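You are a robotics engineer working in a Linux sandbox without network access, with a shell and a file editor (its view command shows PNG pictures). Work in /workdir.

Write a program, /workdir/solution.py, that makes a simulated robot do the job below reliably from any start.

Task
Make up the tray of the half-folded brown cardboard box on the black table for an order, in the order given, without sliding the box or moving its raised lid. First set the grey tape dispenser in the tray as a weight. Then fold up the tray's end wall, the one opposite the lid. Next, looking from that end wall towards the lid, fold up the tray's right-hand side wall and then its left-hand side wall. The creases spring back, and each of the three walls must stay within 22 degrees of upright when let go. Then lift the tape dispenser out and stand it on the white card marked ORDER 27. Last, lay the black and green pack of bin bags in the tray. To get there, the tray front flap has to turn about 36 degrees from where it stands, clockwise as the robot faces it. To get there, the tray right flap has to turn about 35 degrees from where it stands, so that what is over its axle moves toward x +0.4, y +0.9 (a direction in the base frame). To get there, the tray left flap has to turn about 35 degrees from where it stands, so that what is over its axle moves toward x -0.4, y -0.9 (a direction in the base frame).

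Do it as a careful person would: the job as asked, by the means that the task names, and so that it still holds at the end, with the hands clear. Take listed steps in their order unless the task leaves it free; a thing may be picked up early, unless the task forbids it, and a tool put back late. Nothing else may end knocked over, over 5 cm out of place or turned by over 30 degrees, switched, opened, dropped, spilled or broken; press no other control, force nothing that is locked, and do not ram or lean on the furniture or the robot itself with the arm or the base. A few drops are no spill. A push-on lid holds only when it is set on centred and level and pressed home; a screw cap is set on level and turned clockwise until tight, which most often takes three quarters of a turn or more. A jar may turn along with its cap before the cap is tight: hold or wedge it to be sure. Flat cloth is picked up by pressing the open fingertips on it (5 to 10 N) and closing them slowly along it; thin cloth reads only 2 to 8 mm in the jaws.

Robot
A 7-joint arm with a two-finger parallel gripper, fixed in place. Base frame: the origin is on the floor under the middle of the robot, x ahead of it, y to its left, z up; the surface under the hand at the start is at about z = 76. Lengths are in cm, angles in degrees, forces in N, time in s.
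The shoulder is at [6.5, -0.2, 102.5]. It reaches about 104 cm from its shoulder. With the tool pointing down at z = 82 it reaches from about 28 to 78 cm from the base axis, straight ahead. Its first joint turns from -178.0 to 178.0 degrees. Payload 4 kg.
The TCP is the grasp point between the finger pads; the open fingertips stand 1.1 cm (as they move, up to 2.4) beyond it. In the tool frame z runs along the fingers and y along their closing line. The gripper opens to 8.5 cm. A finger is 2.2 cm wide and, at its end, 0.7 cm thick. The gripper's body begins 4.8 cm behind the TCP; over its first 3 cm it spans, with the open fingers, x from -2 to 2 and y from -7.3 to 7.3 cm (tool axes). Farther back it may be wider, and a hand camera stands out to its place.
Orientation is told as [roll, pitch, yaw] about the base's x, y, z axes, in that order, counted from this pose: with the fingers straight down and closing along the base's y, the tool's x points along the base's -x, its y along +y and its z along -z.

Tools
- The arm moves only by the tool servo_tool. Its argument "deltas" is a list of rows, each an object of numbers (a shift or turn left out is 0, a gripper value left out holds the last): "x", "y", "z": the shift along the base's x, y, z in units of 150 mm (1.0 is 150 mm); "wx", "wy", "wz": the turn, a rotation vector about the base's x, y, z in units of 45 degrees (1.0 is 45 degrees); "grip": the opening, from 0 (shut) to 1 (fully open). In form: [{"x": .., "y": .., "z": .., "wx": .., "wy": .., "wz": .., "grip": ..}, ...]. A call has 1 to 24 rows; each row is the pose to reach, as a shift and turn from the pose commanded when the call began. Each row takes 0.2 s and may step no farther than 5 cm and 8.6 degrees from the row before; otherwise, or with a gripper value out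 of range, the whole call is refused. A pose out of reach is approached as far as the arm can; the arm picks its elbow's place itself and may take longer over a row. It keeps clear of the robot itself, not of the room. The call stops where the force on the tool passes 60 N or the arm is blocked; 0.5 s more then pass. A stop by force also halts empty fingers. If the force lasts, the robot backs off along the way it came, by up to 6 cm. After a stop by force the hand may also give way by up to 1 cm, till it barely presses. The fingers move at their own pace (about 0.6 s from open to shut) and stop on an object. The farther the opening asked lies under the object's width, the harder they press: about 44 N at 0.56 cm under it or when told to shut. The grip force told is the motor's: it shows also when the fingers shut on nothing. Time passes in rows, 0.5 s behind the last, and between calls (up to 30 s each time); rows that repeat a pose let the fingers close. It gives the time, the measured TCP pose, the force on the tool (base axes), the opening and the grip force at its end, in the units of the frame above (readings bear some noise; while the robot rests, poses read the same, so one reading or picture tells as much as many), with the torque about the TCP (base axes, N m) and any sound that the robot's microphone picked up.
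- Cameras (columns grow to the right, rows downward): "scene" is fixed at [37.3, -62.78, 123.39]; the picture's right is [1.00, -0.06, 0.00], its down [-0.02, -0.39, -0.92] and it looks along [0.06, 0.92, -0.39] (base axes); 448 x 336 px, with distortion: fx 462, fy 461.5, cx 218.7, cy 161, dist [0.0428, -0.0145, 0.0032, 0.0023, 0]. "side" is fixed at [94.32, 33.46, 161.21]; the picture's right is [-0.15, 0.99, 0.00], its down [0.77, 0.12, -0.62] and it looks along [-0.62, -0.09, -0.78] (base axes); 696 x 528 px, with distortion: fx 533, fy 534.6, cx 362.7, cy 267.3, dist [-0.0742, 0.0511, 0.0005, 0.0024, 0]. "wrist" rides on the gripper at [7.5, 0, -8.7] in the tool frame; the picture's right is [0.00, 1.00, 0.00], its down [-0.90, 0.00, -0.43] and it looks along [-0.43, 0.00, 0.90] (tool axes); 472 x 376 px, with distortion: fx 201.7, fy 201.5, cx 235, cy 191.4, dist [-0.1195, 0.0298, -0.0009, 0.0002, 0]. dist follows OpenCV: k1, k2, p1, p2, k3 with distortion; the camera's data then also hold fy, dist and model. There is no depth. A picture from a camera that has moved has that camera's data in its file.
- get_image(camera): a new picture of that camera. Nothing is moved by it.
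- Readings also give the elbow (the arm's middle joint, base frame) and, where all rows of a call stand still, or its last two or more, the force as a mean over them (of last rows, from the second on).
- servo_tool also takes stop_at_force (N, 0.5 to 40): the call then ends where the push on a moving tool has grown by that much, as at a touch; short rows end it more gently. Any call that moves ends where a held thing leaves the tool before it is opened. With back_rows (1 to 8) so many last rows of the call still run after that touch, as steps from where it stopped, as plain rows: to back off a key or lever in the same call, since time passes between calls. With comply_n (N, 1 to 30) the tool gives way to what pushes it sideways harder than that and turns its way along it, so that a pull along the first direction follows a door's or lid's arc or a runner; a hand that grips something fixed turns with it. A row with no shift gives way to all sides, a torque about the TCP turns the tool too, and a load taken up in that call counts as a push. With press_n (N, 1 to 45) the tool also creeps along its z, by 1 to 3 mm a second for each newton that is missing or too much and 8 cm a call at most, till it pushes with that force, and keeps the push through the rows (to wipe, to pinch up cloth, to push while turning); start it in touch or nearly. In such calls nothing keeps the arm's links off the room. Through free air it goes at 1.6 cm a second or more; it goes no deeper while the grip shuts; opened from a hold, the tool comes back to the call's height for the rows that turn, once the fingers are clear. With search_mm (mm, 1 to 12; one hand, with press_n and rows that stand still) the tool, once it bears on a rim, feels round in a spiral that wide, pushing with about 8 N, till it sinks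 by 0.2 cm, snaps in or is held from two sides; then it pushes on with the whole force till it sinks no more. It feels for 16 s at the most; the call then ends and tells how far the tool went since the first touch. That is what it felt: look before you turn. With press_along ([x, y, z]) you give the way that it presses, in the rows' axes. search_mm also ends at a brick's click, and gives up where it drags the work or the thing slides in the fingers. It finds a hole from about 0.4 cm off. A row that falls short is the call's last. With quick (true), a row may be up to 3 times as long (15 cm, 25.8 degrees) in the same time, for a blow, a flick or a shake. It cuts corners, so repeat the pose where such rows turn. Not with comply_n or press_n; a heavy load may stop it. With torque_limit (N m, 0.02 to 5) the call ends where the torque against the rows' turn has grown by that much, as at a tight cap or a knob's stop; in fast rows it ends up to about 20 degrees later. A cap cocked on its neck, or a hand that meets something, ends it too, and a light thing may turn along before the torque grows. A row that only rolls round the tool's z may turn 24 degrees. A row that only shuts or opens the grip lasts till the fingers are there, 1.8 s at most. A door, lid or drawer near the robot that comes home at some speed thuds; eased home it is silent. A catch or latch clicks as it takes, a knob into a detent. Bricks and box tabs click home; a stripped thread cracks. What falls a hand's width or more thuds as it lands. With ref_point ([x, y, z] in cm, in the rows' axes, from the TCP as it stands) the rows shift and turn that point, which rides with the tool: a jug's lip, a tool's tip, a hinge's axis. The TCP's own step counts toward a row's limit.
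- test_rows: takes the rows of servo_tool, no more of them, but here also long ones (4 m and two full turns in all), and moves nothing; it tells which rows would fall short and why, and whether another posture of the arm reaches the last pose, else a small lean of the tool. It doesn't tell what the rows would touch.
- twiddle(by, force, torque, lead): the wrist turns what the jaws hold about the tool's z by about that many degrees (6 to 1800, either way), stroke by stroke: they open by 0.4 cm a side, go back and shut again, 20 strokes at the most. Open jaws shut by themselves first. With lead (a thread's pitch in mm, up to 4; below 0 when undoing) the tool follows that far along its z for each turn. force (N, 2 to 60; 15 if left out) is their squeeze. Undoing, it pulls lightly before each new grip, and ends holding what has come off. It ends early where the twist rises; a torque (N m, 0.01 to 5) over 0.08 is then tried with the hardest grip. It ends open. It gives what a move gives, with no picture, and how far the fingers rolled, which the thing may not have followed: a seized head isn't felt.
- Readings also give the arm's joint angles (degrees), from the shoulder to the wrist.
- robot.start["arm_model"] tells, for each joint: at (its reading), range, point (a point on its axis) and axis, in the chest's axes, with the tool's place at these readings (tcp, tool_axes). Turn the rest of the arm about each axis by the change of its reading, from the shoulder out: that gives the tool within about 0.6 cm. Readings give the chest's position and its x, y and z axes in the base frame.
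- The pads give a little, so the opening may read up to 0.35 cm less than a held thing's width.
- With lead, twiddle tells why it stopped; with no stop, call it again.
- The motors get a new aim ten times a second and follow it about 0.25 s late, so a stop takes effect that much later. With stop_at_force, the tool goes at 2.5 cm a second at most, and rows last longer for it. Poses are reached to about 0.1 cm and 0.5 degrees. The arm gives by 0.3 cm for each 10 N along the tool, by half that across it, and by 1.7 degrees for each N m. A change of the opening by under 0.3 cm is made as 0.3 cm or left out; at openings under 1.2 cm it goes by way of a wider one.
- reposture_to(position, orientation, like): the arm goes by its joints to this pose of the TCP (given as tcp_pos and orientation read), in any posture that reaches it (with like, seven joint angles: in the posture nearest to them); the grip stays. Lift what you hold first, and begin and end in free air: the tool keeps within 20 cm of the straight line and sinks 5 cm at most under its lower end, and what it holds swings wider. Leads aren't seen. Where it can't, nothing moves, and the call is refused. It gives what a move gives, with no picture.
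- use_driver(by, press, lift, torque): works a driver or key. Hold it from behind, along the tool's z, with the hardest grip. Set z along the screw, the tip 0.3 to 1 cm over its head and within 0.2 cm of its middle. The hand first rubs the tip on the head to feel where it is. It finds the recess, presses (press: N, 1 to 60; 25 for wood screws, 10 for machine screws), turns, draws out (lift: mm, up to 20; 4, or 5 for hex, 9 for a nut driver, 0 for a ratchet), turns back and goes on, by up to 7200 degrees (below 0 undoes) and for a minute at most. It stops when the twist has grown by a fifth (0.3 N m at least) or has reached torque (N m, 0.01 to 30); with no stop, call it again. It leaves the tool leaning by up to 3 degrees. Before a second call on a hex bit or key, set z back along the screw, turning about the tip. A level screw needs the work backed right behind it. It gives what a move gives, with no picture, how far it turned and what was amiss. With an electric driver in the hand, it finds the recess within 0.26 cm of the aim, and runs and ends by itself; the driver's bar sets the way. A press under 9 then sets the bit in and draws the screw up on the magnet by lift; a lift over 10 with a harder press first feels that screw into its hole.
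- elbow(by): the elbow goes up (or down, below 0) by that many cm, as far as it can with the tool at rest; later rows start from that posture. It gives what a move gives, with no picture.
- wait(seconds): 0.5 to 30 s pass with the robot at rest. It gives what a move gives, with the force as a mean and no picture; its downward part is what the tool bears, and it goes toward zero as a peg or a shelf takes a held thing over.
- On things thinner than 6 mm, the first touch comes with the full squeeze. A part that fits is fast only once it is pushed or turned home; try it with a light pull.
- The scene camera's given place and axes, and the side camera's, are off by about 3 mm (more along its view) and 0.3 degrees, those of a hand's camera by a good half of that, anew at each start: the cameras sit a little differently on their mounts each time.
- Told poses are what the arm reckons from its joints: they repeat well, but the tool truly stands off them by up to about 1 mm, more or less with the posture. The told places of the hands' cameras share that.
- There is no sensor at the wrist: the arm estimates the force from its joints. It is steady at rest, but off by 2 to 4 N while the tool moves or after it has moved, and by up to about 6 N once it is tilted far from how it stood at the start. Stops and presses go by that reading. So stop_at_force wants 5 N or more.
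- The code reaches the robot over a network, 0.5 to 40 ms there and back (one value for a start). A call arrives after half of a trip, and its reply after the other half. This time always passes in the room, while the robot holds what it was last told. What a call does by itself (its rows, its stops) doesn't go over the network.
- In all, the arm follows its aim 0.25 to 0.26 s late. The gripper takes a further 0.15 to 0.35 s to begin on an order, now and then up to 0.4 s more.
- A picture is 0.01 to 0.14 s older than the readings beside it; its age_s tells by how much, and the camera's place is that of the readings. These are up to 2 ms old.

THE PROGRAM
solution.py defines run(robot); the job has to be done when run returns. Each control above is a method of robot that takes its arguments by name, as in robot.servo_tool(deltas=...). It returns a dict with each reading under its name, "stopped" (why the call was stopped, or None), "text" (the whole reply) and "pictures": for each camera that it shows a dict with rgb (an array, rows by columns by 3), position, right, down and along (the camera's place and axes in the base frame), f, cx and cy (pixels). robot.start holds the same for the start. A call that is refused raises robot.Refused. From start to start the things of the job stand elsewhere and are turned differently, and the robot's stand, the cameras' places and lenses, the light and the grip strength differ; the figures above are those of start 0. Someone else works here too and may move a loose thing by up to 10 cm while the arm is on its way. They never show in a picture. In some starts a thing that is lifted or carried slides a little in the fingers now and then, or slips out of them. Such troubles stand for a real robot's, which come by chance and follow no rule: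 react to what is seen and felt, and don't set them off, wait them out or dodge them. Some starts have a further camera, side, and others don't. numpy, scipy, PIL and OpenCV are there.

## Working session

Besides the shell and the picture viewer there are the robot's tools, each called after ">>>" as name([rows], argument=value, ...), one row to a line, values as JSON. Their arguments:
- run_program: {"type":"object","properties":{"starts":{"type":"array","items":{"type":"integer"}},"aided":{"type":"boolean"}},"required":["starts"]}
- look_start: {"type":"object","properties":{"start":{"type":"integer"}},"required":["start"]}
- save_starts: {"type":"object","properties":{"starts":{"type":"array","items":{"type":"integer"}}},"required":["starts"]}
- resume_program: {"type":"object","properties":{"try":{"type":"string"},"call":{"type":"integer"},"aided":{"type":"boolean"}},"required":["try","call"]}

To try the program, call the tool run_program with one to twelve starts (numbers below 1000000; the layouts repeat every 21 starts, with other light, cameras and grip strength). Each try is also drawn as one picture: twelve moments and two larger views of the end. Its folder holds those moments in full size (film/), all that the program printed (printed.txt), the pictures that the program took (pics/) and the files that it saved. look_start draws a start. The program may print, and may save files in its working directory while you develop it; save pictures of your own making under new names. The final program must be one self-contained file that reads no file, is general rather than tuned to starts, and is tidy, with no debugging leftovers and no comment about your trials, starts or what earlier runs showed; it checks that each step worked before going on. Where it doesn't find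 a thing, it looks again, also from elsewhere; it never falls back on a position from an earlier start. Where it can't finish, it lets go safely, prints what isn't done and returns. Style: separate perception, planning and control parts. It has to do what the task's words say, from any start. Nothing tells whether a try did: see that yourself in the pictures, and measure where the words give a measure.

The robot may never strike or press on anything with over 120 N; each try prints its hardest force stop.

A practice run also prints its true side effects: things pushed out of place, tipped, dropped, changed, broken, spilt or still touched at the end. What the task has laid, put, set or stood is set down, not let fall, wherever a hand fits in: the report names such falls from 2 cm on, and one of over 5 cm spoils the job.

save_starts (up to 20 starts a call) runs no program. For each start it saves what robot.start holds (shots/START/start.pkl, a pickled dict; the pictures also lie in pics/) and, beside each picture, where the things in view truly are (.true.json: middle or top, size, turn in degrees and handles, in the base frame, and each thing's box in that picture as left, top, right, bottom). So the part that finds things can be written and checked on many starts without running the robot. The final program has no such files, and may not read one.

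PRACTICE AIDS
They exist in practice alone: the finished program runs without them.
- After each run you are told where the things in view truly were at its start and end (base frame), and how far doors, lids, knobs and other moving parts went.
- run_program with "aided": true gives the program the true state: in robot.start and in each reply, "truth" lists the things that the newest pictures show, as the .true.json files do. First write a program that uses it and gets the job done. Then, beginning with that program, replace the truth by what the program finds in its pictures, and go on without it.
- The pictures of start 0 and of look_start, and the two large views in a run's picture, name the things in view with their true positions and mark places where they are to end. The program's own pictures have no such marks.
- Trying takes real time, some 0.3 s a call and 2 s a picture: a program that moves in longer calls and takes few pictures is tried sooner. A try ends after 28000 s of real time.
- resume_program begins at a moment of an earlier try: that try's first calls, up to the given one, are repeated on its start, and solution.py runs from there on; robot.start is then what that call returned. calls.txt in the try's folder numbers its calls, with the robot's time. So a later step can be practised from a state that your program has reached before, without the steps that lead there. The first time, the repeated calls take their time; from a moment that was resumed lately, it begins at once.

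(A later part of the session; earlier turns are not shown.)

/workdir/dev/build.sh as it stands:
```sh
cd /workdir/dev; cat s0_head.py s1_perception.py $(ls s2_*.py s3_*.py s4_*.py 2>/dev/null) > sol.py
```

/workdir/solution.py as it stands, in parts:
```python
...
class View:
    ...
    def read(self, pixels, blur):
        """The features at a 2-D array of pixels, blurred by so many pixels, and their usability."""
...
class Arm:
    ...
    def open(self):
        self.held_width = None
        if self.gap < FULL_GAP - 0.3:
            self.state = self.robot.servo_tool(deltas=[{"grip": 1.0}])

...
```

```bash
cd /workdir; cat dev/s2_planning.py dev/s3_control.py
```

```text
# =============================================================================
# Planning
# =============================================================================
# A pose of the tool is an array [x, y, z, yaw, roll, lean]. With all three angles
# at zero the fingers point straight down and close along the base's y. Lean tips
# the hand about its closing line and roll about the length of what it holds, so
# a held thing stays level while only the yaw changes.

FINGERS_DOWN = np.diag([-1.0, 1.0, -1.0])
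SHOULDER = np.array([6.0, 0.0, 102.5])
HAND_LENGTH = 30.9          # from the wrist's centre to the TCP
ARM_LENGTH = 73.3           # from the shoulder to the wrist's centre, stretched
TWIST_LIMIT = 170.0         # of the last joint, either way
FULL_GAP = 8.5
SHUT_TIP = 2.4              # how far the shut fingertips stand beyond the TCP
FINGER_HALF = 1.05          # from between the shut fingers to the middle of a wall that they touch
WRIST_CAMERA = np.array([7.5, 0.0, -8.7])
SIGHT_LINE = np.array([-0.28, 0.0, 0.96])   # in which the wrist camera sees most, in tool axes

SURVEY_Z = 114.0
GRASP_HEIGHT = 3.0
CARRY_HEIGHT = 9.0          # of a carried thing's underside
PUSH_HEIGHT = 4.2           # of the fingertips on a wall
CLEAR = 2.0                 # the room to keep round the hand where there is a choice
TOUCHING = -0.5             # the room at which the hand would touch, as its spheres are generous
LEANS = (0, 8, -8, 15, -15, 22, -22, 30, -30)
ROLLS = (0, 12, -12, 24, -24)


def tool_axes(poses):
    return Rotation.from_euler("ZXY", poses[..., 3:], degrees=True).as_matrix() @ FINGERS_DOWN


def wrist_from_shoulder(poses):
    return poses[..., :3] - HAND_LENGTH * tool_axes(poses)[..., 2] - SHOULDER


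def arm_bearing(poses):
    wrist = wrist_from_shoulder(poses)
    return np.degrees(np.arctan2(wrist[..., 1], wrist[..., 0]))


def twist(poses):
    """About where the last joint stands with the elbow up."""
    return poses[..., 3] - arm_bearing(poses) + 180.0


def make_pose(position, yaw, roll=0.0, lean=0.0):
    """A pose whose yaw is so counted that no way to it leads over the last joint's end stop."""
    pose = np.array([*position, yaw, roll, lean], float)
    pose[3] += wrap(twist(pose)) - twist(pose)
    return pose


def pose_with(tool_point, point, yaw, roll=0.0, lean=0.0):
    """The pose that brings a point of the tool to a point in the room."""
    return make_pose(point - tool_axes(np.array([*point, yaw, roll, lean])) @ tool_point, yaw, roll, lean)


def shifted(pose, offsets):
    """The pose moved by one offset, or by each of several."""
    offsets = np.asarray(offsets, float)
    return pose + np.concatenate([offsets, np.zeros_like(offsets)], axis=-1)


def reachable(poses, reserve=1.0):
    wrist = wrist_from_shoulder(poses)
    return ((np.linalg.norm(wrist, axis=-1) < ARM_LENGTH - reserve)
            & (np.linalg.norm(wrist[..., :2], axis=-1) > 20 + reserve)
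            & (np.abs(twist(poses)) < TWIST_LIMIT - 12 * reserve))


def outreach(poses):
    return np.linalg.norm(poses[..., :2] - SHOULDER[:2], axis=-1)


def span(steps):
    """About how far the hand's outer parts move in steps from pose to pose."""
    return np.linalg.norm(steps * (1, 1, 1, 0.15, 0.4, 0.4), axis=-1)


def hand_spheres(gap):
    """Rows [x, y, z, radius], in tool axes, that cover the hand at this opening."""
    opened = gap / FULL_GAP
    tip = SHUT_TIP - 1.3 * opened ** 2
    spheres = [(8.3, 0, -9.8, 2.6), (5, 0, -12, 2.2), (-5, 0, -9.3, 2.3), (0, 0, -12, 4.3), (0, 0, -15, 4.3)]
    spheres += [(0, 0, z, 4.8) for z in (-19, -23, -27, -31)]
    for side in (-1, 1):
        spheres += [(0, side * (gap / 2 + 0.3), tip - 1.0, 1.0), (0, side * (gap / 2 + 0.7), tip - 3.0, 1.3),
                    (0, side * (3.0 + 2.4 * opened), -4.0, 1.7), (0, side * (4.3 + 0.9 * opened), -6.3, 2.1),
                    (0, side * 2.5, -8, 2.7), (5.6, side * 2.8, -16.5, 2.2)]
    return np.array(spheres, float)


def loaded_spheres(thing, hold):
    """The spheres of the hand, and of a thing that it grips in the pose `hold`."""
    length, width, height = thing.kind.size
    points = [(x, y, z) for x in np.linspace(-length / 2, length / 2, 9)
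              for y in (-width / 2, 0, width / 2) for z in (0, height / 2)]
    points = (thing.to_base(points) - hold[:3]) @ tool_axes(hold)
    return np.vstack([hand_spheres(width), np.c_[points, np.full(len(points), 0.3)]])


class Room:
    """The things that the hand has to keep clear of, but for what lies flat on the table."""

    def __init__(self, things):
        clouds = [thing.to_base(thing.shape.cloud[thing.shape.cloud[:, 2] > 1.0]) for thing in things]
        self.tree = cKDTree(np.vstack([SHOULDER] + clouds))

    def clearance(self, poses, spheres):
        """The least room round the spheres in each pose, counted up to a little over CLEAR."""
        flat = poses.reshape(-1, 6)
        centres = flat[:, None, :3] + spheres[:, :3] @ tool_axes(flat).transpose(0, 2, 1)
        distances = self.tree.query(centres, distance_upper_bound=8.0)[0] - spheres[:, 3]
        return np.minimum(distances.min(axis=1), CLEAR + 1.0).reshape(poses.shape[:-1])

    def best_leg(self, start, ends, spheres):
        """Of straight legs from a pose, the roomiest short one: its end and its least room."""
        room = self.clearance(np.linspace(start, ends, 7), spheres)
        merit = room.mean(axis=0) - 0.08 * span(ends - ends.mean(axis=0)) - 100 * ~reachable(ends)
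        best = merit.argmax()
        return ends[best], room[:, best].min() if reachable(ends[best]) else -np.inf


def plan_path(room, start, goal, spheres, rise_cost):
    """The corners of a clear way to a pose: straight if that will do, else with the least detour.

    Detours away from the robot count as long, for little is known of what stands there.
    """
    first, last = room.clearance(np.array([start, goal]), spheres)
    offsets = np.vstack([square_grid(24, 4) + rise * UP for rise in (0, 4, 10, 18, 26)])
    paths = np.vstack([np.stack(np.broadcast_arrays(start, shifted(start + a * (goal - start), offsets),
                                                    shifted(start + b * (goal - start), offsets), goal), axis=1)
                       for a, b in ((0.5, 0.5), (0.25, 0.75), (0, 0.5), (0.5, 1), (0, 1))])
    costs = (span(np.diff(paths, axis=1)).sum(axis=1) + rise_cost * np.tile(offsets[:, 2], 5)
             + 3 * outreach(paths).max(axis=1))
    for path in itertools.chain([np.array([start, goal])], paths[costs.argsort()]):
        poses = np.vstack([np.linspace(a, b, int(span(b - a) / 1.2) + 2) for a, b in zip(path, path[1:])])
        needed = np.minimum(np.minimum(first + 0.2 * span(poses - start), last + 0.2 * span(poses - goal)), CLEAR)
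        if reachable(poses, 0.0).all() and (room.clearance(poses, spheres) > needed - 0.3).all():
            return [b for a, b in zip(path, path[1:]) if span(b - a) > 0.01]
    raise Mishap("there is no clear way for the hand")


def survey_pose(bearing):
    """High over the lid and near the robot, with the camera looking down and outwards."""
    return make_pose((*(SHOULDER + 42 * heading(bearing))[:2], SURVEY_Z), bearing + 180, lean=20)


def plan_view(room, now, thing):
    """A pose from which the wrist camera sees a thing well; the box, from over its tray."""
    distance, yaw_step = (31, 180) if thing.kind is BOX else (36, 20)
    poses = np.array([pose_with(WRIST_CAMERA + distance * SIGHT_LINE, thing.position, yaw, lean=lean)
                      for yaw in thing.yaw + np.arange(0, 360, yaw_step) for lean in LEANS])
    costs = 0.5 * np.abs(poses[:, 5]) - 10 * room.clearance(poses, hand_spheres(FULL_GAP))
    if thing.kind is BOX:
        costs += 0.2 * np.abs(wrap(poses[:, 3] - thing.yaw))
    else:
        costs += 0.03 * np.abs(poses[:, 3] - now[3]) + 2 * np.maximum(outreach(poses) - 50, 0)
    costs[~reachable(poses)] = np.inf
    if np.isinf(costs.min()):
        raise Mishap(f"the {thing.kind.name} is out of reach")
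    return poses[costs.argmin()]


@dataclass(frozen=True, eq=False)
class Access:
    """The way to a thing where it stands: open by `hover` and `near` to `hold`, loaded from there to `lifted`."""
    hover: np.ndarray
    near: np.ndarray
    hold: np.ndarray
    lifted: np.ndarray
    room: float


def plan_access(room, thing, hold):
    if not reachable(hold):
        return Access(hold, hold, hold, hold, -np.inf)
    back, hand = -tool_axes(hold)[:, 2], hand_spheres(FULL_GAP)
    over_top = back / back[2] * (thing.kind.size[2] + 2.0 - GRASP_HEIGHT)
    near, low = room.best_leg(hold, shifted(hold, over_top + np.arange(-4, 5, 2)[:, None] * heading(hold[3])), hand)
    hover, high = room.best_leg(near, shifted(near, 8 * back + square_grid(4, 2)), hand)
    lifted, loaded = room.best_leg(hold, shifted(hold, CARRY_HEIGHT * UP + square_grid(3, 1.5)),
                                   loaded_spheres(thing, hold))
    return Access(hover, near, hold, lifted, min(low, high, loaded + 1.0))


def access_cost(access, now):
    if access.room < TOUCHING:
        return np.inf
    return 0.01 * abs(access.hold[3] - now[3]) + 3 * max(CLEAR - access.room, 0.0) + 10 * max(0.8 - access.room, 0.0)


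def destination(thing, onto):
    """The thing as it is to stand: in line with the card or the tray, and about in its middle.

    The long pack goes a little towards the tray's open end, away from the end wall.
    """
    place = onto.to_base((0.8 if thing.kind is PACK else 0.0, 0.0, 0.0))
    return replace(thing, position=on_table(place) + TRAY_FLOOR * UP, yaw=onto.yaw)


def plan_placing(room, thing, hold, onto):
    """The access to a thing's destination for a hand that grips it in the pose `hold`."""
    accesses = []
    for half_turn in (0, 180):
        placed = replace(destination(thing, onto), yaw=onto.yaw + half_turn)
        pose = make_pose(placed.to_base(thing.to_own(hold[:3])), hold[3] + placed.yaw - thing.yaw, *hold[4:])
        accesses.append(plan_access(room, placed, pose))
    return min(accesses, key=lambda access: access_cost(access, hold))


def grasps(thing):
    """The poses in which a thing may be held, each after its cost, the plainest first.

    The pack, being round and light, may also be taken askew or off its middle.
    """
    rolls, offsets = (ROLLS, (0, -3, 3, -5.5, 5.5)) if thing.kind is PACK else ((0,), (0,))
    options = []
    for half_turn, lean, roll, along in itertools.product((0, 180), LEANS, rolls, offsets):
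        short = GRASP_HEIGHT - PACK_AXIS + 0.03 * abs(roll)     # keeps the lower finger off the ground
        hold = pose_with(short * UP, thing.to_base((along, 0, PACK_AXIS)), thing.yaw + half_turn, roll, lean)
        options.append((0.1 * abs(lean) + 0.2 * abs(roll) + 0.3 * along ** 2, hold))
    return sorted(options, key=lambda option: option[0])


def plan_picking(room, now, thing, onto):
    """The access to a thing, in a grasp in which it can also be set down on `onto`."""
    best, least = None, np.inf
    for cost, hold in grasps(thing):
        if cost >= least or room.clearance(hold, hand_spheres(FULL_GAP)) < TOUCHING:
            continue
        pick = plan_access(room, thing, hold)
        cost += access_cost(pick, now)
        if cost < least:
            cost += access_cost(plan_placing(room, thing, hold, onto), hold)
        if cost < least:
            best, least = pick, cost
    if not best:
        raise Mishap(f"there is no room or reach to move the {thing.kind.name}")
    return best


def push_stations(wall, angle, inwards):
    """Fingertip places (out from the tray's middle, up) that push a wall to `angle`, from over it on.

    Inwards the fingers rise with the wall's rim, which would catch on them if it had to slide up.
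    """
    reached = wall.crease + PUSH_HEIGHT / np.tan(np.radians(angle))
    if inwards:
        upright = wall.crease + FINGER_HALF
        way = [(upright + 5.0, PUSH_HEIGHT - 2.4), (upright + 1.0, PUSH_HEIGHT), (reached + FINGER_HALF, PUSH_HEIGHT)]
    else:
        way = [(wall.crease - 4.0, PUSH_HEIGHT), (reached - FINGER_HALF, PUSH_HEIGHT)]
    start = way[0][0]
    return [(start, 12.0), *way, (start, PUSH_HEIGHT), (start, 12.0)]


def plan_push(room, now, box, wall, angle, inwards):
    """The poses in which the shut fingers push a wall to `angle` and draw back."""
    hand = hand_spheres(0.0)
    bearing = box.yaw + wall.bearing
    options = []
    for side, lean, along in itertools.product((-90, 90), LEANS, (0, -2.5, 2.5, -5.5, 5.5)):
        middle = on_table(box.position) + along * heading(bearing + 90)
        tips = [middle + out * heading(bearing) + up * UP for out, up in push_stations(wall, angle, inwards)]
        poses = np.array([pose_with(SHUT_TIP * UP, tip, bearing + side, lean=lean) for tip in tips])
        if reachable(poses).all():
            least = min(room.clearance(poses, hand[hand[:, 2] < -3]).min(), room.clearance(poses[1], hand) + 1, CLEAR)
            options.append((0.1 * abs(lean) + 0.4 * abs(along) + 0.01 * abs(poses[0, 3] - now[3]) - 3 * least, poses))
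    if not options:
        raise Mishap(f"the {wall.name} is out of reach")
    return min(options, key=lambda option: option[0])[1]


def plan_righting(room, now, pack):
    """The poses in which the hand comes down on a rolled pack, turns it back about its axis and leaves."""
    axis = pack.position + PACK_AXIS * UP
    options = []
    for half_turn, first, last in itertools.product((0, 180), ROLLS, ROLLS):
        stations = [(11.0, first, 0.0), (1.0, first, 0.0), (1.0, first, 0.4), (1.0, (first + last) / 2, 0.4),
                    (1.0, last, 0.4), (1.0, last, 0.1), (11.0, last, 0.1)]
        poses = np.array([pose_with(back * UP, axis + rise * UP, pack.yaw + half_turn, roll)
                          for back, roll, rise in stations])
        if reachable(poses).all() and room.clearance(poses, hand_spheres(FULL_GAP)).min() > 0.5:
            left = pack.shape.roll + (first - last if half_turn else last - first)
            options.append((abs(left) + 0.1 * abs(first + last) + 0.01 * abs(poses[0, 3] - now[3]), poses))
    if not options:
        raise Mishap("there is no room to turn the pack")
    return min(options, key=lambda option: option[0])[1]


def lies_well(thing, onto):
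    """Whether a thing is on the middle of the card, or wholly on the tray's floor."""
    if onto.kind is CARD:
        return bool(np.all(np.abs(onto.to_own(thing.position)[:2]) < (2.5, 1.5)))
    spare = 2.0 if thing.kind is DISPENSER else -0.5
    return bool(np.all(np.abs(onto.to_own(thing.footprint())[:, :2]) < np.array(BOX.size[:2]) / 2 - spare))


# =============================================================================
# Control
# =============================================================================

class Arm:
    """The robot's calls, in terms of poses."""

    def __init__(self, robot):
        self.robot, self.state = robot, robot.start
        self.held_width = None

    @property
    def pose(self):
        turned = Rotation.from_euler("xyz", self.state["orientation"], degrees=True)
        return make_pose(self.state["tcp_pos"], *turned.as_euler("ZXY", degrees=True))

    @property
    def gap(self):
        return self.state["finger_gap"]

    def picture(self):
        return self.robot.get_image(camera="wrist")["pictures"]["wrist"]

    def move(self, goal, step=4.0, force=None):
        """Go straight to a pose by `step` a row. With `force`, end at such a push and return True."""
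        start = self.pose
        count = int(max(np.linalg.norm((goal - start)[:3]) / step, np.linalg.norm((goal - start)[3:]) / 7.5)) + 1
        position, axes = start[:3], tool_axes(start)
        for poses in np.array_split(np.linspace(start, goal, count + 1)[1:], (count + 22) // 23):
            turns = Rotation.from_matrix(tool_axes(poses) @ axes.T).as_rotvec(degrees=True)
            rows = [dict(zip(("x", "y", "z", "wx", "wy", "wz"), row))
                    for row in np.c_[(poses[:, :3] - position) / 15, turns / 45].tolist()]
            self.state = self.robot.servo_tool(deltas=rows, **({"stop_at_force": force} if force else {}))
            self._check_hold()
            if self.state["stopped"]:
                if force:
                    return True
                raise Mishap(f"the arm was stopped: {self.state['stopped']}")
            position, axes = poses[-1, :3], tool_axes(poses[-1])
        if span(goal - self.pose) > 1.5:
            raise Mishap("the arm fell short of its aim")
        return False

    def feel(self, goal, force):
        """Go slowly towards a pose; True if something is in the way.

        The force reading wanders, so a touch only counts when it comes twice at one place.
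        """
        touched = None
        while self.move(goal, 0.5, force):
            if touched is not None and span(self.pose - touched) < 0.6:
                return True
            touched = self.pose
        return False

    def unwind(self, goal):
        """Go by the joints to a pose in free air, into the posture with the elbow up."""
        like = [float(angle) for angle in (arm_bearing(goal), 10, 0, 80, 0, 70, twist(goal))]
        orientation = Rotation.from_euler("ZXY", goal[3:], degrees=True).as_euler("xyz", degrees=True)
        self.state = self.robot.reposture_to(position=goal[:3].tolist(), orientation=orientation.tolist(), like=like)

    def shut(self):
        self.state = self.robot.servo_tool(deltas=[{"grip": 0.0}])

    def open(self):
        self.held_width = None
        if self.gap < FULL_GAP - 0.3:
            self.state = self.robot.servo_tool(deltas=[{"grip": 1.0}])

    def grasp(self, width):
        self.shut()
        if abs(self.gap - width) > 0.8:
            raise Mishap("the fingers did not close on the thing")
        self.held_width = self.gap

    def _check_hold(self):
        if self.held_width and (self.gap < self.held_width - 1.0 or "left the tool" in (self.state["stopped"] or "")):
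            self.held_width = None
            raise Mishap("the thing slipped out of the fingers")
```

```bash
cd /workdir; cat dev/s4_job.py; cat dev/mk.sh dev/dbg.py dev/sm.sh dev/lg.sh; tail -40 runs/016_start16/calls.txt
```

```text
# =============================================================================
# The job
# =============================================================================

SWEEPS = ((60, 25, -10), (70, 40, 5, -35))     # bearings from which to look over the table
SPRING_BACK = 17.5
ALLOWED = (68.0, 112.0)     # the walls' angles up from flat, as the task asks
UPRIGHT = (74.0, 106.0)     # the same with room for error
# An end wall that is past upright jams its corner tabs against the side walls as these come up.
ALMOST_UPRIGHT = (82.0, 89.0)
TRIES = 8


class Job:
    def __init__(self, robot):
        self.arm = Arm(robot)
        self.things = {}
        self.casts = []
        self.load = None    # while a thing is held: that thing as it stood, and the access to it

    # ---- Moving ----

    def room(self, but=None):
        return Room([thing for kind, thing in self.things.items() if kind is not but])

    def travel(self, goal):
        if self.load:
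            thing, access = self.load
            path = plan_path(self.room(thing.kind), self.arm.pose, goal, loaded_spheres(thing, access.hold), 3.0)
        else:
            path = plan_path(self.room(), self.arm.pose, goal, hand_spheres(self.arm.gap), 0.0)
        for pose in path:
            self.arm.move(pose)

    def advance(self, goal):
        if self.arm.feel(goal, 8.0):
            raise Mishap("the hand met something")

    def release(self):
        """Open the hand, and take the load to stand under it."""
        if self.load:
            thing = self.carried()
            self.things[thing.kind] = replace(thing, position=on_table(thing.position))
            self.load = None
        self.arm.open()

    def set_down(self, access):
        """Lower the load till it stands, let it go and draw back."""
        self.arm.feel(shifted(access.hold, -1.0 * UP), 6.0)
        if self.arm.pose[2] > access.hold[2] + 2.5:
            raise Mishap("something is under the load")
        self.release()
        self.arm.move(access.near, 1.5)
        self.arm.move(access.hover, 2.5)

    def put_back(self):
        """Set the load down where it was taken from or, failing that, on what is under it."""
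        access = self.load[1]
        try:
            self.arm.move(shifted(self.arm.pose, max(access.lifted[2] - self.arm.pose[2], 0) * UP), 1.5)
            self.travel(access.lifted)
            self.set_down(access)
        except Mishap:
            low = shifted(self.arm.pose, (access.hold[2] - 1.0 - self.arm.pose[2]) * UP)
            if self.arm.held_width and not self.arm.feel(low, 6.0):
                raise

    def let_go(self):
        """Put back whatever is held, open the hand and lift it clear."""
        if self.load and self.arm.held_width:
            self.put_back()
        self.release()
        pose = self.arm.pose
        ends = shifted(pose, max(TABLE_Z + 13 - pose[2], 2.0) * UP + np.arange(-4, 5, 2)[:, None] * heading(pose[3]))
        room = Room([self.things[BOX]] if BOX in self.things else [])
        self.arm.feel(room.best_leg(pose, ends, hand_spheres(FULL_GAP))[0], 15.0)

    # ---- Looking ----

    def carried(self):
        """Where the load is now, or where it would stand under the hand."""
        thing, access = self.load
        pose = self.arm.pose
        turned = pose[3] - access.hold[3]
        position = pose[:3] + turn(UP, turned) @ (thing.position - access.hold[:3])
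        return replace(thing, position=position, yaw=thing.yaw + turned)

    def view(self):
        picture = self.arm.picture()
        self.casts.append(colour_cast(picture))
        return View(picture, np.median(self.casts, axis=0), self.arm.gap)

    def known(self):
        return {**self.things, self.load[0].kind: self.carried()} if self.load else self.things

    def look(self, kind, view=None, radius=14.0):
        """Look for a thing round its last place; how far it has shifted, or None if it is not seen."""
        last = self.things[kind]
        thing = find(view or self.view(), kind, self.known(), last.position, radius)
        if not is_match(thing, last):
            return None
        self.things[kind] = thing
        return thing.shift_from(last)

    def sweep(self, kinds, bearings):
        """Look over the whole table from high up, and note the things of these kinds."""
        views = []
        for bearing in sorted(bearings, reverse=bool(arm_bearing(self.arm.pose) > np.mean(bearings))):
            self.travel(survey_pose(bearing))
            views.append((self.view(), SHOULDER + 60 * heading(bearing)))
        for kind in kinds:
            found = [find(view, kind, self.things, middle, 42.0) for view, middle in views]
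            found = list(filter(is_match, found))
            if found:
                self.things[kind] = likeliest(found, self.things.get(BOX))

    def locate(self, kind):
        """Place a thing exactly from close by, after looking all over for it if need be."""
        for bearings in (None, *SWEEPS):
            if bearings:
                self.sweep([kind], bearings)
            for _ in range(3 if kind in self.things else 0):
                self.travel(plan_view(self.room(), self.arm.pose, self.things[kind]))
                shift = self.look(kind)
                if shift is None:
                    break
                if shift < 3.0:
                    return
        raise Failure(f"the {kind.name} was not found")

    def is_in_place(self, kind, onto):
        self.travel(plan_view(self.room(), self.arm.pose, self.things[onto]))
        view = self.view()
        seen = self.look(kind, view) is not None
        self.look(onto, view)
        return seen and lies_well(self.things[kind], self.things[onto])

    def measure_walls(self, *moved):
        """Look at the box after these walls may have moved; the walls' angles, None for one not seen."""
        last = self.things[BOX]
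        self.travel(plan_view(self.room(), self.arm.pose, last))
        view = self.view().without(self.things[DISPENSER], self.things.get(PACK))
        box = find_box(view, self.things, last.position, 14.0, [WALLS[index] for index in moved])
        if not is_match(box, last):
            return [None] * len(WALLS)
        angles = [wall_angle(view, box, wall) for wall in WALLS]
        self.things[BOX] = box.with_angles([new if new and old not in HALF_FOLDED else old
                                            for new, old in zip(angles, box.angles)])
        return angles

    # ---- Steps ----

    def survey(self):
        pose = self.arm.pose
        self.arm.open()
        self.arm.move(shifted(pose, max(SURVEY_Z - pose[2], 0) * UP))
        self.arm.unwind(survey_pose(min(SWEEPS[0], key=lambda bearing: abs(bearing - arm_bearing(pose)))))
        self.sweep((BOX, CARD, DISPENSER, PACK), SWEEPS[0])

    def pick(self, kind, onto):
        """Go down to a thing, looking at each stage whether it is still there, and lift it."""
        def plan():
            return plan_picking(self.room(kind), self.arm.pose, self.things[kind], self.things[onto])

        def confirm(tolerance, ends_in_view):
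            last = self.things[kind]
            shift = self.look(kind)
            if shift is not None and shift < 3.0 and not ends_in_view:
                self.things[kind] = self.things[kind].abreast_of(last)
                shift = self.things[kind].shift_from(last)
            if shift is None or shift > tolerance:
                raise Mishap(f"the {kind.name} is not where it was")

        self.travel(plan().hover)
        confirm(3.0, True)
        self.advance(plan().near)
        confirm(1.8, False)
        thing, access = self.things[kind], plan()
        self.advance(access.near)
        self.advance(access.hold)
        confirm(2.0, False)
        self.arm.grasp(kind.size[1])
        self.load = (thing, access)
        self.arm.move(access.lifted, 1.5)

    def place(self, kind, onto):
        """Carry the load over its destination, see that this is still there, and set the load down."""
        thing, pick = self.load
        for _ in range(3):
            access = plan_placing(self.room(kind), thing, pick.hold, self.things[onto])
            if access.room < TOUCHING:
                break
            self.travel(access.lifted)
            shift = self.look(onto)
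            if shift is None and onto is BOX:
                break
            if shift is None or shift < 1.5:
                self.set_down(access)
                return
        raise Mishap(f"the {kind.name} cannot be set down on the {onto.name}")

    def transfer(self, kind, onto):
        lost = kind not in self.things
        for _ in range(TRIES):
            try:
                self.locate(onto)
                if lost:
                    self.locate(kind)
                lost = True
                self.pick(kind, onto)
                self.place(kind, onto)
                if self.is_in_place(kind, onto):
                    return
            except Mishap as mishap:
                print(f"Trying again: {mishap}.")
                self.let_go()
        raise Failure(f"the {kind.name} could not be put in its place")

    def roll_back(self):
        """Take hold of the pack where it lies and turn it about its axis, towards lying print up."""
        over, hold, *way, away = plan_righting(self.room(PACK), self.arm.pose, self.things[PACK])
        self.travel(over)
        self.advance(hold)
        self.arm.grasp(PACK.size[1])
        for pose in way:
            self.arm.move(pose, 1.0)
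        self.arm.open()
        self.arm.move(away, 1.5)

    def right_pack(self):
        """See that the pack lies in the tray the right way up; after a fall it may have rolled over."""
        for _ in range(TRIES):
            if abs(self.things[PACK].shape.roll) < 20:
                return
            try:
                self.roll_back()
            except Mishap as mishap:
                print(f"Trying again: {mishap}.")
                self.let_go()
            if not self.is_in_place(PACK, BOX):
                self.transfer(PACK, BOX)
        raise Failure("the pack of bin bags stays on its side")

    def push_wall(self, index, rest):
        """Push a wall past the angle `rest` by as much as it springs back."""
        angles = list(self.things[BOX].angles)
        inwards = rest > angles[index]
        over, behind, *way = plan_push(self.room(), self.arm.pose, self.things[BOX], WALLS[index],
                                       rest + (SPRING_BACK if inwards else -SPRING_BACK), inwards)
        self.travel(over)
        self.arm.shut()
        self.advance(behind)
        angles[index] = rest
        self.things[BOX] = self.things[BOX].with_angles(angles)
        for pose in way:
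            self.arm.move(pose, 1.0)
        self.arm.open()

    def fold(self, index, low, high):
        """Fold a wall till it rests between two angles, each push putting right what the last one missed."""
        aim = (low + high) / 2
        rest = aim - 1.5
        for _ in range(TRIES):
            before = self.things[BOX]
            try:
                self.push_wall(index, rest)
            except Mishap as mishap:
                print(f"Trying again: {mishap}.")
                self.let_go()
            angle = self.measure_walls(0, index)[index]
            if angle is None:
                self.locate(BOX)
            elif low <= angle <= high:
                return
            elif angle > high or self.things[BOX].shift_from(before) > 1.0:
                rest = aim
            else:
                rest = min(rest + aim - angle, aim + 8.0)
        raise Failure(f"the {WALLS[index].name} does not stay upright")

    def check_walls(self, low, high):
        """Fold again any wall that has been pushed back."""
        self.measure_walls(0)
        for index, angle in enumerate(self.things[BOX].angles):
            if not low <= angle <= high:
                self.fold(index, *UPRIGHT)

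    def withdraw(self):
        self.let_go()
        self.travel(survey_pose(np.clip(arm_bearing(self.arm.pose), min(SWEEPS[0]), max(SWEEPS[0]))))

    def steps(self):
        return [("find the things", self.survey),
                ("set the tape dispenser in the tray", partial(self.transfer, DISPENSER, BOX)),
                ("fold up the end wall", partial(self.fold, 0, *ALMOST_UPRIGHT)),
                ("fold up the right-hand wall", partial(self.fold, 1, *UPRIGHT)),
                ("fold up the left-hand wall", partial(self.fold, 2, *UPRIGHT)),
                ("see that all three walls stay up", partial(self.check_walls, *UPRIGHT)),
                ("stand the tape dispenser on the order card", partial(self.transfer, DISPENSER, CARD)),
                ("lay the pack of bin bags in the tray", partial(self.transfer, PACK, BOX)),
                ("see that the pack lies the right way up", self.right_pack),
                ("see that the walls are still up", partial(self.check_walls, *ALLOWED))]


def run(robot):
    job = Job(robot)
    steps = job.steps()
    try:
        while steps:
            steps[0][1]()
            steps.pop(0)
    except (Failure, Mishap, robot.Refused) as trouble:
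        print(f"Stopped, because {trouble}.")
    try:
        job.withdraw()
    except (Mishap, robot.Refused) as trouble:
        print(f"The hand could not be taken clear, because {trouble}.")
    print("Not done: " + "; ".join(name for name, _ in steps) + "." if steps else "Done.")
# mk.sh dbg|final
cd /workdir/dev; ./build.sh
if [ "$1" = dbg ]; then cat sol.py dbg.py > ../solution.py; else cp sol.py ../solution.py; fi
if [ -n "$2" ]; then sed -i "s/^_ONLY=None/_ONLY=$2/" ../solution.py; fi


# ---- development wrapper (never part of the final program) ----
import pickle as _pk, time as _tm
_NAMES={BOX:'half-folded box',CARD:'order card',DISPENSER:'tape dispenser',PACK:'roll of bin bags'}
class _Rob:
    def __init__(s,r):
        s.r=r; s.start=r.start; s.Refused=r.Refused; s.truth={}; s.st=r.start; s.n=0; s.log=open('log.txt','w'); s.pos={}; s.calls=0; s.take(r.start)
    def say(s,*a): print('[%5.1f #%d]'%(s.st.get('t',0),s.calls),*a,file=s.log,flush=True)
    def take(s,st):
        if 'tcp_pos' in st: s.st=st
        for t in st.get('truth') or []: s.truth[t['name']]=t
        job=_J[0] if _J else None
        for k,n in _NAMES.items():
            t=s.truth.get(n)
            if not t: continue
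            c=np.array(t['centre']); o=s.pos.get(n); held=job and job.load and job.load[0].kind is k
            if held:
                p=job.arm.pose.copy(); p[:3]=s.st['tcp_pos']; rel=(c-p[:3])@turn(UP,s.st['orientation'][2]); o=s.pos.get('rel')
                if o is None or np.linalg.norm(rel-o[0])>0.3 or abs(t['tilt']-o[1])>2: s.say('INHAND',n[:6],rel.round(1),'tilt',t['tilt'],'gap',s.st['finger_gap'],'at',c); s.pos['rel']=(rel,t['tilt'])
            elif o is not None and np.linalg.norm(c-o)>(0.15 if k is BOX else 0.5): s.say('MOVED',n[:6],o,'->',c,t['yaw'],t['tilt'],'tcp',s.st['tcp_pos'])
            if held or n not in s.pos or np.linalg.norm(c-s.pos[n])>(0.15 if k is BOX else 0.5): s.pos[n]=c
        if not(job and job.load): s.pos.pop('rel',None)
        return st
    def __getattr__(s,name):
        def f(**kw):
            st=getattr(s.r,name)(**kw); s.calls+=1; s.take(st)
            if name=='get_image':
                s.n+=1; job=_J[0]
                _pk.dump({'pic':st['pictures'][kw['camera']],'truth':dict(s.truth),'tcp':s.st['tcp_pos'],'ori':s.st['orientation'],'gap':s.st['finger_gap'],'t':s.st['t'],
                          'known':{k.name:(t.position,t.yaw,t.angles,k.shapes.index(t.shape) if t.shape in k.shapes else 0) for k,t in job.known().items()}},open('p%02d.pkl'%s.n,'wb'))
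            elif st.get('stopped'): s.say('stop',st['stopped'][:70],st['tcp_pos'],'F',st['wrist_force'])
            return st
        return f
_J=[]
_find,_find_box,_run,_move=find,find_box,run,Arm.move
def _report(kind,th,dt):
    r=_J[0].arm.robot; t=r.truth.get(_NAMES[kind]); e=''
    if th and t:
        d=(th.position-np.array(t['centre']))@turn(UP,t['yaw']); e='err %.1f %.1f %.0f'%(d[0],d[1],wrap(th.yaw-t['yaw'],kind.period))+(' roll %d tilt %d'%(th.shape.roll,t['tilt']) if kind is PACK else '')
    r.say('p%02d'%r.n,kind.name[:9],'%.2f'%th.score if th else None,e or (th and (th.position.round(1),round(th.yaw))),'h %.0f'%(r.st['tcp_pos'][2]-76),'%.1fs'%dt)
def find(view,kind,*a):
    t=_tm.process_time(); th=_find(view,kind,*a)
    if kind is not BOX: _report(kind,th,_tm.process_time()-t)
    return th
def find_box(*a):
    t=_tm.process_time(); th=_find_box(*a); _report(BOX,th,_tm.process_time()-t); return th
def _mv(s,goal,step=4.0,force=None):
    try: return _move(s,goal,step,force)
    finally: s.robot.say('  mv',np.round(goal,1).tolist(),step,force or '',*(['flaps',[s.robot.truth.get('tray %s'%w,{}).get('now') for w in ('front flap','right flap','left flap','right corner tab','left corner tab')],'at',((np.array(s.state['tcp_pos'])-s.robot.truth['half-folded box']['centre'])@turn(UP,s.robot.truth['half-folded box']['yaw'])).round(1),s.state['wrist_force']] if s.gap<1 else ['j',np.round(s.state['joint angles']).astype(int).tolist()]))
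Arm.move=_mv
_mw=Job.measure_walls
def _mw2(s,*i):
    a=_mw(s,*i); r=s.arm.robot; r.say('WALL',i,a,[r.truth.get('tray %s flap'%w,{}).get('now') for w in ('front','right','left')]); return a
Job.measure_walls=_mw2
_init=Job.__init__
def _init2(s,robot): _init(s,robot); _J.append(s)
Job.__init__=_init2
_ONLY=None
_steps=Job.steps
def _steps2(s):
    st=_steps(s)
    if not _ONLY: return st
    def walls():
        T=s.arm.robot.truth; s.things[BOX]=s.things[BOX].with_angles([80.,88.,88.]) if _ONLY[0]>4 else s.things[BOX]
    return [st[0],('walls',walls)]+[st[i] for i in _ONLY]
Job.steps=_steps2
def run(robot):
    _run(_Rob(robot))
# sm.sh RUN : anomalies only
for d in /workdir/runs/$1_start*; do echo "== $(basename $d) $(tr '\n' ' ' < $d/printed.txt | cut -c1-300)"; grep -E "MOVED|left the|passed|blocked|INHAND" $d/log.txt | grep -v "INHAND.*\[ *-\?0\.[0-9]* *-\?0\.[0-9]* *-\?0\.[0-9]* *\] tilt [0-4] " | grep -v "INHAND tape.*tilt [0-2] gap 5" | cut -c1-130; grep WALL $d/log.txt | sed -E 's/.*WALL \(([0-9, ]*)\) (.*) (\[.*\])/\3/' | tr '\n' ' '; echo; done
# lg.sh RUN : short log summary
for d in /workdir/runs/$1_start*; do echo "== $(basename $d)"; grep -E "MOVED|WALL|INHAND|left the|passed|blocked" $d/log.txt | grep -v "INHAND.*tilt [01] " | cut -c1-${2:-130}; done
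162 371.5 s servo_tool
163 375.9 s servo_tool
164 375.9 s get_image
165 379.7 s servo_tool
166 379.7 s get_image
167 381.7 s servo_tool
168 381.7 s get_image
169 384.4 s servo_tool
170 387.7 s servo_tool
171 387.7 s get_image
172 392.1 s servo_tool
173 392.1 s get_image
174 395.7 s servo_tool
175 398.4 s servo_tool
176 398.4 s get_image
177 402.6 s servo_tool
178 402.7 s get_image
179 406.2 s servo_tool
180 408.8 s servo_tool
181 408.8 s get_image
182 412.4 s servo_tool
183 412.4 s get_image
184 415.2 s servo_tool
185 417.7 s servo_tool
186 417.7 s get_image
187 422.0 s servo_tool
188 422.0 s get_image
189 425.6 s servo_tool
190 428.9 s servo_tool
191 428.9 s get_image
192 433.3 s servo_tool
193 433.3 s get_image
194 436.8 s servo_tool
195 440.1 s servo_tool
196 440.1 s get_image
197 444.4 s servo_tool
198 444.4 s get_image
199 447.8 s servo_tool
200 449.3 s servo_tool
201 454.2 s servo_tool
```

```bash
cd /workdir; cat runs/016_start16/printed.txt | head -20; head -80 runs/016_start16/log.txt | cut -c1-160; sed -n 135,165p runs/016_start16/calls.txt; grep -n "_ONLY=" solution.py
```

```text
Trying again: the thing slipped out of the fingers.
Trying again: there is no room or reach to move the pack of bin bags.
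Trying again: there is no room or reach to move the pack of bin bags.
Trying again: there is no room or reach to move the pack of bin bags.
Trying again: there is no room or reach to move the pack of bin bags.
Trying again: there is no room or reach to move the pack of bin bags.
Trying again: there is no room or reach to move the pack of bin bags.
Trying again: there is no room or reach to move the pack of bin bags.
Stopped, because the pack of bin bags could not be put in its place.
Not done: lay the pack of bin bags in the tray; see that the pack lies the right way up; see that the walls are still up.
[305.4 #1]   mv [28.2, 58.3, 114.0, 47.5, 0.0, -8.4] 4.0  j [67, 45, -16, 24, 16, 105, 154]
[314.5 #3]   mv [27.0, 36.4, 114.0, -120.0, 0.0, 20.0] 4.0  j [56, 0, -3, 92, 0, 67, 0]
[316.6 #5]   mv [44.1, 17.7, 114.0, -155.0, 0.0, 20.0] 4.0  j [38, 0, 13, 93, 0, 67, 0]
[318.5 #7]   mv [47.4, -7.3, 114.0, -190.0, 0.0, 20.0] 4.0  j [19, -1, 29, 93, 0, 68, 1]
[318.5 #8] p03 box 0.44 err 1.3 -0.2 -0 h 38 1.1s
[318.5 #8] p03 box 0.37 err 0.6 -0.7 -5 h 38 1.1s
[318.5 #8] p03 box 0.55 err 0.1 0.2 0 h 38 1.0s
[318.5 #8] p03 order car 0.68 err 39.8 -14.0 89 h 38 0.4s
[318.5 #8] p03 order car 0.59 err 39.7 -17.7 -90 h 38 0.4s
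[318.5 #8] p03 order car 0.38 err 3.6 -82.0 9 h 38 0.5s
[318.5 #8] p03 tape disp 0.75 err 0.0 -0.1 0 h 38 2.1s
[318.5 #8] p03 tape disp 0.68 err 0.1 -0.3 1 h 38 1.9s
[318.5 #8] p03 tape disp 0.45 err 0.4 81.9 117 h 38 2.0s
[318.5 #8] p03 pack of b 0.80 err 0.0 -0.1 2 roll -75 tilt 65 h 38 3.1s
[318.5 #8] p03 pack of b 0.72 err -0.6 -1.5 2 roll -90 tilt 65 h 38 3.3s
[318.5 #8] p03 pack of b 0.18 err -12.5 -94.4 10 roll -90 tilt 65 h 38 3.7s
[344.3 #9]   mv [54.3, 27.6, 96.3, -24.9, 0.0, 0.0] 4.0  j [29, 37, -2, 69, 1, 74, 125]
[344.3 #10] p04 box 0.58 err -0.3 0.2 -0 h 20 1.2s
[349.9 #11]   mv [25.2, 60.4, 91.2, -129.0, 0.0, 0.0] 4.0  j [80, 51, 21, 52, -17, 79, -13]
[349.9 #12] p05 pack of b 0.81 err 0.1 -0.0 0 roll -75 tilt 65 h 15 1.1s
[356.1 #13]   mv [25.2, 60.5, 83.2, -130.7, 0.0, 0.0] 0.5 8.0 j [81, 56, 21, 59, -19, 68, -12]
[356.1 #14] p06 pack of b 0.71 err 0.1 -0.1 0 roll -75 tilt 65 h 7 1.2s
[359.2 #15]   mv [25.2, 60.4, 83.2, -130.7, 0.0, 0.0] 0.5 8.0 j [81, 56, 21, 59, -19, 68, -12]
[361.5 #16]   mv [25.2, 60.4, 79.0, -130.7, 0.0, 0.0] 0.5 8.0 j [81, 59, 20, 61, -19, 63, -12]
[361.5 #17] p07 pack of b 0.66 err -0.0 0.1 -2 roll -75 tilt 65 h 3 1.4s
[366.6 #19] INHAND roll o [ 0.1 -0.1 -0.5] tilt 65 gap 5.37 at [25.2 60.4 87.5]
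[366.6 #19]   mv [25.2, 60.4, 88.0, -130.7, 0.0, 0.0] 1.5  j [80, 53, 21, 55, -17, 75, -14]
[368.5 #20] INHAND roll o [ 3.  -2.8 -9.6] tilt 50 gap 0.0 at [30.6 55.1 78.5]
[368.5 #20] stop stopped in row 5: the held thing left the tool; the commanded pose is  [34.4, 53.41, 88.09] F [-0.2, 0.8, 1.9]
[368.5 #20]   mv [36.6, 51.7, 88.1, -167.8, 0.0, -0.1] 4.0  flaps [78.7, 90.2, 87.0, 122.1, 117.1] at [-30.   15.1  12. ] [-0.2, 0.8, 1.9]
[371.5 #22]   mv [34.4, 53.4, 90.1, -160.8, 0.2, -0.1] 0.5 15.0 j [75, 49, 28, 62, -22, 74, -30]
[375.9 #23]   mv [54.0, 27.8, 97.7, -25.0, 0.0, 0.0] 4.0  j [29, 37, -2, 67, 1, 76, 124]
[375.9 #24] p08 box 0.60 err -0.3 0.2 -0 h 22 1.1s
[379.7 #25]   mv [25.0, 45.8, 99.0, 39.2, 0.0, -22.0] 4.0  j [62, 18, -18, 102, 26, 47, 126]
[379.7 #26] p09 pack of b 0.73 err -0.0 0.3 0 roll -60 tilt 56 h 23 1.1s
[381.7 #27]   mv [20.3, 48.7, 99.0, 34.3, 0.0, -22.0] 4.0  j [71, 21, -17, 97, 30, 53, 112]
[381.7 #28] p10 pack of b 0.62 err -0.1 0.0 0 roll -75 tilt 56 h 23 0.9s
[384.4 #29]   mv [20.4, 48.7, 101.0, 34.3, -0.1, -22.3] 0.5 15.0 j [70, 20, -18, 94, 29, 56, 114]
[387.7 #30]   mv [53.9, 27.8, 97.8, -25.2, 0.0, 0.0] 4.0  j [29, 36, -2, 67, 1, 76, 124]
[387.7 #31] p11 box 0.60 err -0.2 0.3 -0 h 22 1.2s
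[392.1 #32]   mv [20.5, 48.5, 99.0, 34.3, 0.0, -22.0] 4.0  j [71, 21, -16, 97, 29, 52, 112]
[392.1 #33] p12 pack of b 0.62 err 0.0 -0.0 0 roll -75 tilt 56 h 23 1.0s
[395.7 #34]   mv [20.6, 48.4, 101.1, 34.1, 0.2, -22.1] 0.5 15.0 j [70, 20, -17, 95, 28, 55, 114]
[398.4 #35]   mv [54.0, 27.8, 97.7, -25.0, 0.0, 0.0] 4.0  j [30, 37, -1, 67, 0, 76, 125]
[398.4 #36] p13 box 0.60 err -0.3 0.3 0 h 22 1.0s
[402.6 #37]   mv [20.6, 48.5, 99.0, 34.3, 0.0, -22.0] 4.0  j [72, 20, -15, 97, 29, 52, 113]
[402.6 #38] p14 pack of b 0.71 err 0.1 0.2 0 roll -60 tilt 56 h 23 1.0s
[406.2 #39]   mv [20.6, 48.4, 101.1, 34.4, 0.3, -22.1] 0.5 15.0 j [71, 19, -16, 95, 28, 55, 115]
[408.8 #40]   mv [54.0, 27.9, 97.8, -24.9, 0.0, 0.0] 4.0  j [30, 37, 0, 67, 0, 77, 125]
[408.8 #41] p15 box 0.60 err -0.3 0.3 -0 h 22 1.1s
[412.4 #42]   mv [20.5, 48.7, 99.0, 34.3, 0.0, -22.0] 4.0  j [73, 21, -15, 97, 30, 52, 112]
[412.4 #43] p16 pack of b 0.71 err -0.0 0.3 0 roll -60 tilt 56 h 23 1.0s
[415.2 #44]   mv [20.4, 48.8, 101.0, 34.4, -0.2, -22.5] 0.5 15.0 j [72, 20, -16, 95, 28, 55, 114]
[417.7 #45]   mv [54.0, 27.9, 97.8, -25.0, 0.0, 0.0] 4.0  j [30, 37, -1, 67, 0, 77, 125]
[417.7 #46] p17 box 0.60 err -0.3 0.3 -0 h 22 1.1s
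[422.0 #47]   mv [20.3, 48.7, 99.0, 34.3, 0.0, -22.0] 4.0  j [74, 21, -13, 97, 28, 51, 113]
[422.0 #48] p18 pack of b 0.69 err 0.1 0.3 0 roll -60 tilt 56 h 23 1.0s
[425.6 #49]   mv [20.5, 48.7, 100.9, 34.4, 0.0, -22.5] 0.5 15.0 j [74, 20, -14, 95, 27, 54, 115]
[428.9 #50]   mv [54.0, 27.9, 97.8, -25.2, 0.0, 0.0] 4.0  j [31, 36, 1, 67, -1, 76, 125]
[428.9 #51] p19 box 0.60 err -0.3 0.3 0 h 22 1.2s
[433.3 #52]   mv [20.5, 48.8, 99.0, 34.3, 0.0, -22.0] 4.0  j [73, 21, -14, 96, 28, 52, 114]
[433.3 #53] p20 pack of b 0.72 err 0.1 0.2 0 roll -60 tilt 56 h 23 0.9s
[436.8 #54]   mv [20.6, 48.6, 101.1, 34.0, 0.2, -21.7] 0.5 15.0 j [72, 20, -14, 94, 27, 55, 115]
[440.1 #55]   mv [54.0, 27.9, 97.8, -24.7, 0.0, 0.0] 4.0  j [30, 36, 0, 68, 0, 76, 126]
[440.1 #56] p21 box 0.57 err -0.3 0.3 0 h 22 1.0s
[444.4 #57]   mv [20.5, 48.7, 99.0, 34.3, 0.0, -22.0] 4.0  j [74, 21, -12, 96, 27, 52, 114]
[444.4 #58] p22 pack of b 0.62 err 0.0 -0.0 0 roll -75 tilt 56 h 23 0.9s
[447.8 #59]   mv [20.6, 48.6, 101.0, 34.0, -0.1, -21.8] 0.5 15.0 j [74, 20, -13, 94, 26, 55, 116]
[449.3 #60]   mv [20.6, 48.6, 103.0, 33.9, -0.1, -21.9] 0.5 15.0 j [73, 19, -14, 92, 25, 58, 117]
[454.2 #61]   mv [27.0, 36.4, 114.0, -120.0, 0.0, 20.0] 4.0  j [66, 0, 6, 93, 0, 67, 1]
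135 295.3 s servo_tool
136 295.3 s get_image
137 298.2 s servo_tool
138 300.0 s servo_tool
139 301.9 s servo_tool
140 303.4 s servo_tool
141 305.4 s servo_tool
142 313.8 s reposture_to
143 314.5 s servo_tool
144 314.5 s get_image
145 316.6 s servo_tool
146 316.6 s get_image
147 318.5 s servo_tool
148 318.5 s get_image
149 344.3 s servo_tool
150 344.3 s get_image
151 349.9 s servo_tool
152 349.9 s get_image
153 356.1 s servo_tool
154 356.1 s get_image
155 359.2 s servo_tool
156 361.5 s servo_tool
157 361.5 s get_image
158 364.7 s servo_tool
159 366.6 s servo_tool
160 368.5 s servo_tool
161 370.0 s servo_tool
162 371.5 s servo_tool
163 375.9 s servo_tool
164 375.9 s get_image
165 379.7 s servo_tool
1379:_ONLY=[7,8,9]
```

```bash
cd /workdir; bash dev/mk.sh dbg "[7,8,9]"; python -c "import ast;ast.parse(open('solution.py').read())"; echo ok
```

```text
ok
```

>>> resume_program(try="016_start16", call=162, aided=true)

```text
start 16: the program ran to its end; ended at 473 s after 45 calls; force stops 0; side effects: none; picture: runs/017_start16/film.png
truly, at the start (base frame, cm): tape dispenser middle [75.0, 2.8, 79.6], turned 45.0 degrees; half-folded box middle [55.2, 26.9, 76.1], turned -25.0 degrees; tray front flap middle [43.1, 32.5, 78.4], turned to 54.0 degrees (shut 90.0, open 0.0); tray right flap middle [49.6, 16.0, 78.4], turned to 55.0 degrees (shut 90.0, open 0.0); tray left flap middle [59.9, 38.1, 78.4], turned to 55.0 degrees (shut 90.0, open 0.0); order card middle [31.1, 45.3, 76.1], turned 45.0 degrees; roll of bin bags middle [33.3, 65.7, 78.6], turned 45.0 degrees; tray right corner tab middle [39.5, 22.6, 79.8], turned to 81.0 degrees (shut 90.0, open 0.0); tray left corner tab middle [48.5, 42.1, 79.7], turned to 64.0 degrees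 (shut 90.0, open 0.0); box lid middle [5.4, 75.0, 106.5], turned to -0.0 degrees (shut 0.0, open 98.0); takeaway box middle [5.1, 74.7, 104.6], turned -138.0 degrees; box lid middle [5.2, 75.5, 100.1], turned to -0.0 degrees (shut 0.0, open 98.0)
truly, at the end (base frame, cm): tape dispenser middle [31.0, 45.3, 79.8], turned -135.0 degrees; half-folded box middle [55.2, 27.0, 76.1], turned -25.0 degrees; tray front flap middle [44.2, 32.1, 78.8], turned to 78.9 degrees (shut 90.0, open 0.0); tray right flap middle [50.3, 17.6, 78.9], turned to 90.0 degrees (shut 90.0, open 0.0); tray left flap middle [59.3, 36.9, 78.9], turned to 86.7 degrees (shut 90.0, open 0.0); order card middle [31.2, 45.3, 76.1], turned 45.0 degrees; roll of bin bags middle [55.7, 26.6, 78.8], turned -25.0 degrees; lid right corner tab middle [66.5, 9.7, 100.7], turned to 85.4 degrees (shut 85.0, open 0.0); lid front flap middle [71.9, 19.2, 100.0], turned to 74.0 degrees (shut 74.0, open 0.0); tray right corner tab middle [41.3, 23.1, 79.7], turned to 121.8 degrees (shut 90.0, open 0.0); lid right flap middle [65.2, 8.7, 88.5], turned to 73.0 degrees (shut 73.0, open 0.0); lid left corner tab middle [75.8, 29.4, 100.7], turned to 85.4 degrees (shut 85.0, open 0.0); tray left corner tab middle [49.4, 40.3, 79.7], turned to 116.8 degrees (shut 90.0, open 0.0); lid top flap middle [72.9, 18.7, 87.4], turned to 82.0 degrees (shut 82.0, open 0.0); lid left flap middle [75.7, 31.0, 88.5], turned to 73.0 degrees (shut 73.0, open 0.0); lid right back tab middle [63.3, 9.2, 77.6], turned to 87.7 degrees (shut 88.0, open 0.0)
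truly, parts that move: tray front flap turns from 90 (shut) to 0 (open) degrees: 54 at the start, 54 to 78.9 on the way, 78.9 at the end; tray right flap turns from 90 (shut) to 0 (open) degrees: 55 at the start, 55 to 90.2 on the way, 90 at the end; tray left flap turns from 90 (shut) to 0 (open) degrees: 55 at the start, 55 to 87 on the way, 86.7 at the end; tray right corner tab turns from 90 (shut) to 0 (open) degrees: 81 at the start, 81 to 122.1 on the way, 121.8 at the end; tray left corner tab turns from 90 (shut) to 0 (open) degrees: 64 at the start, 64 to 117.1 on the way, 116.8 at the end; box lid turns from 0 (shut) to 98 (open) degrees: -0 at the start, -0 to -0 on the way, -0 at the end; box lid turns from 0 (shut) to 98 (open) degrees: -0 at the start, -0 to -0 on the way, -0 at the end; box lid turns from 0 (shut) to 98 (open) degrees: -0 at the start, -0 to -0 on the way, -0 at the end
Done.
```

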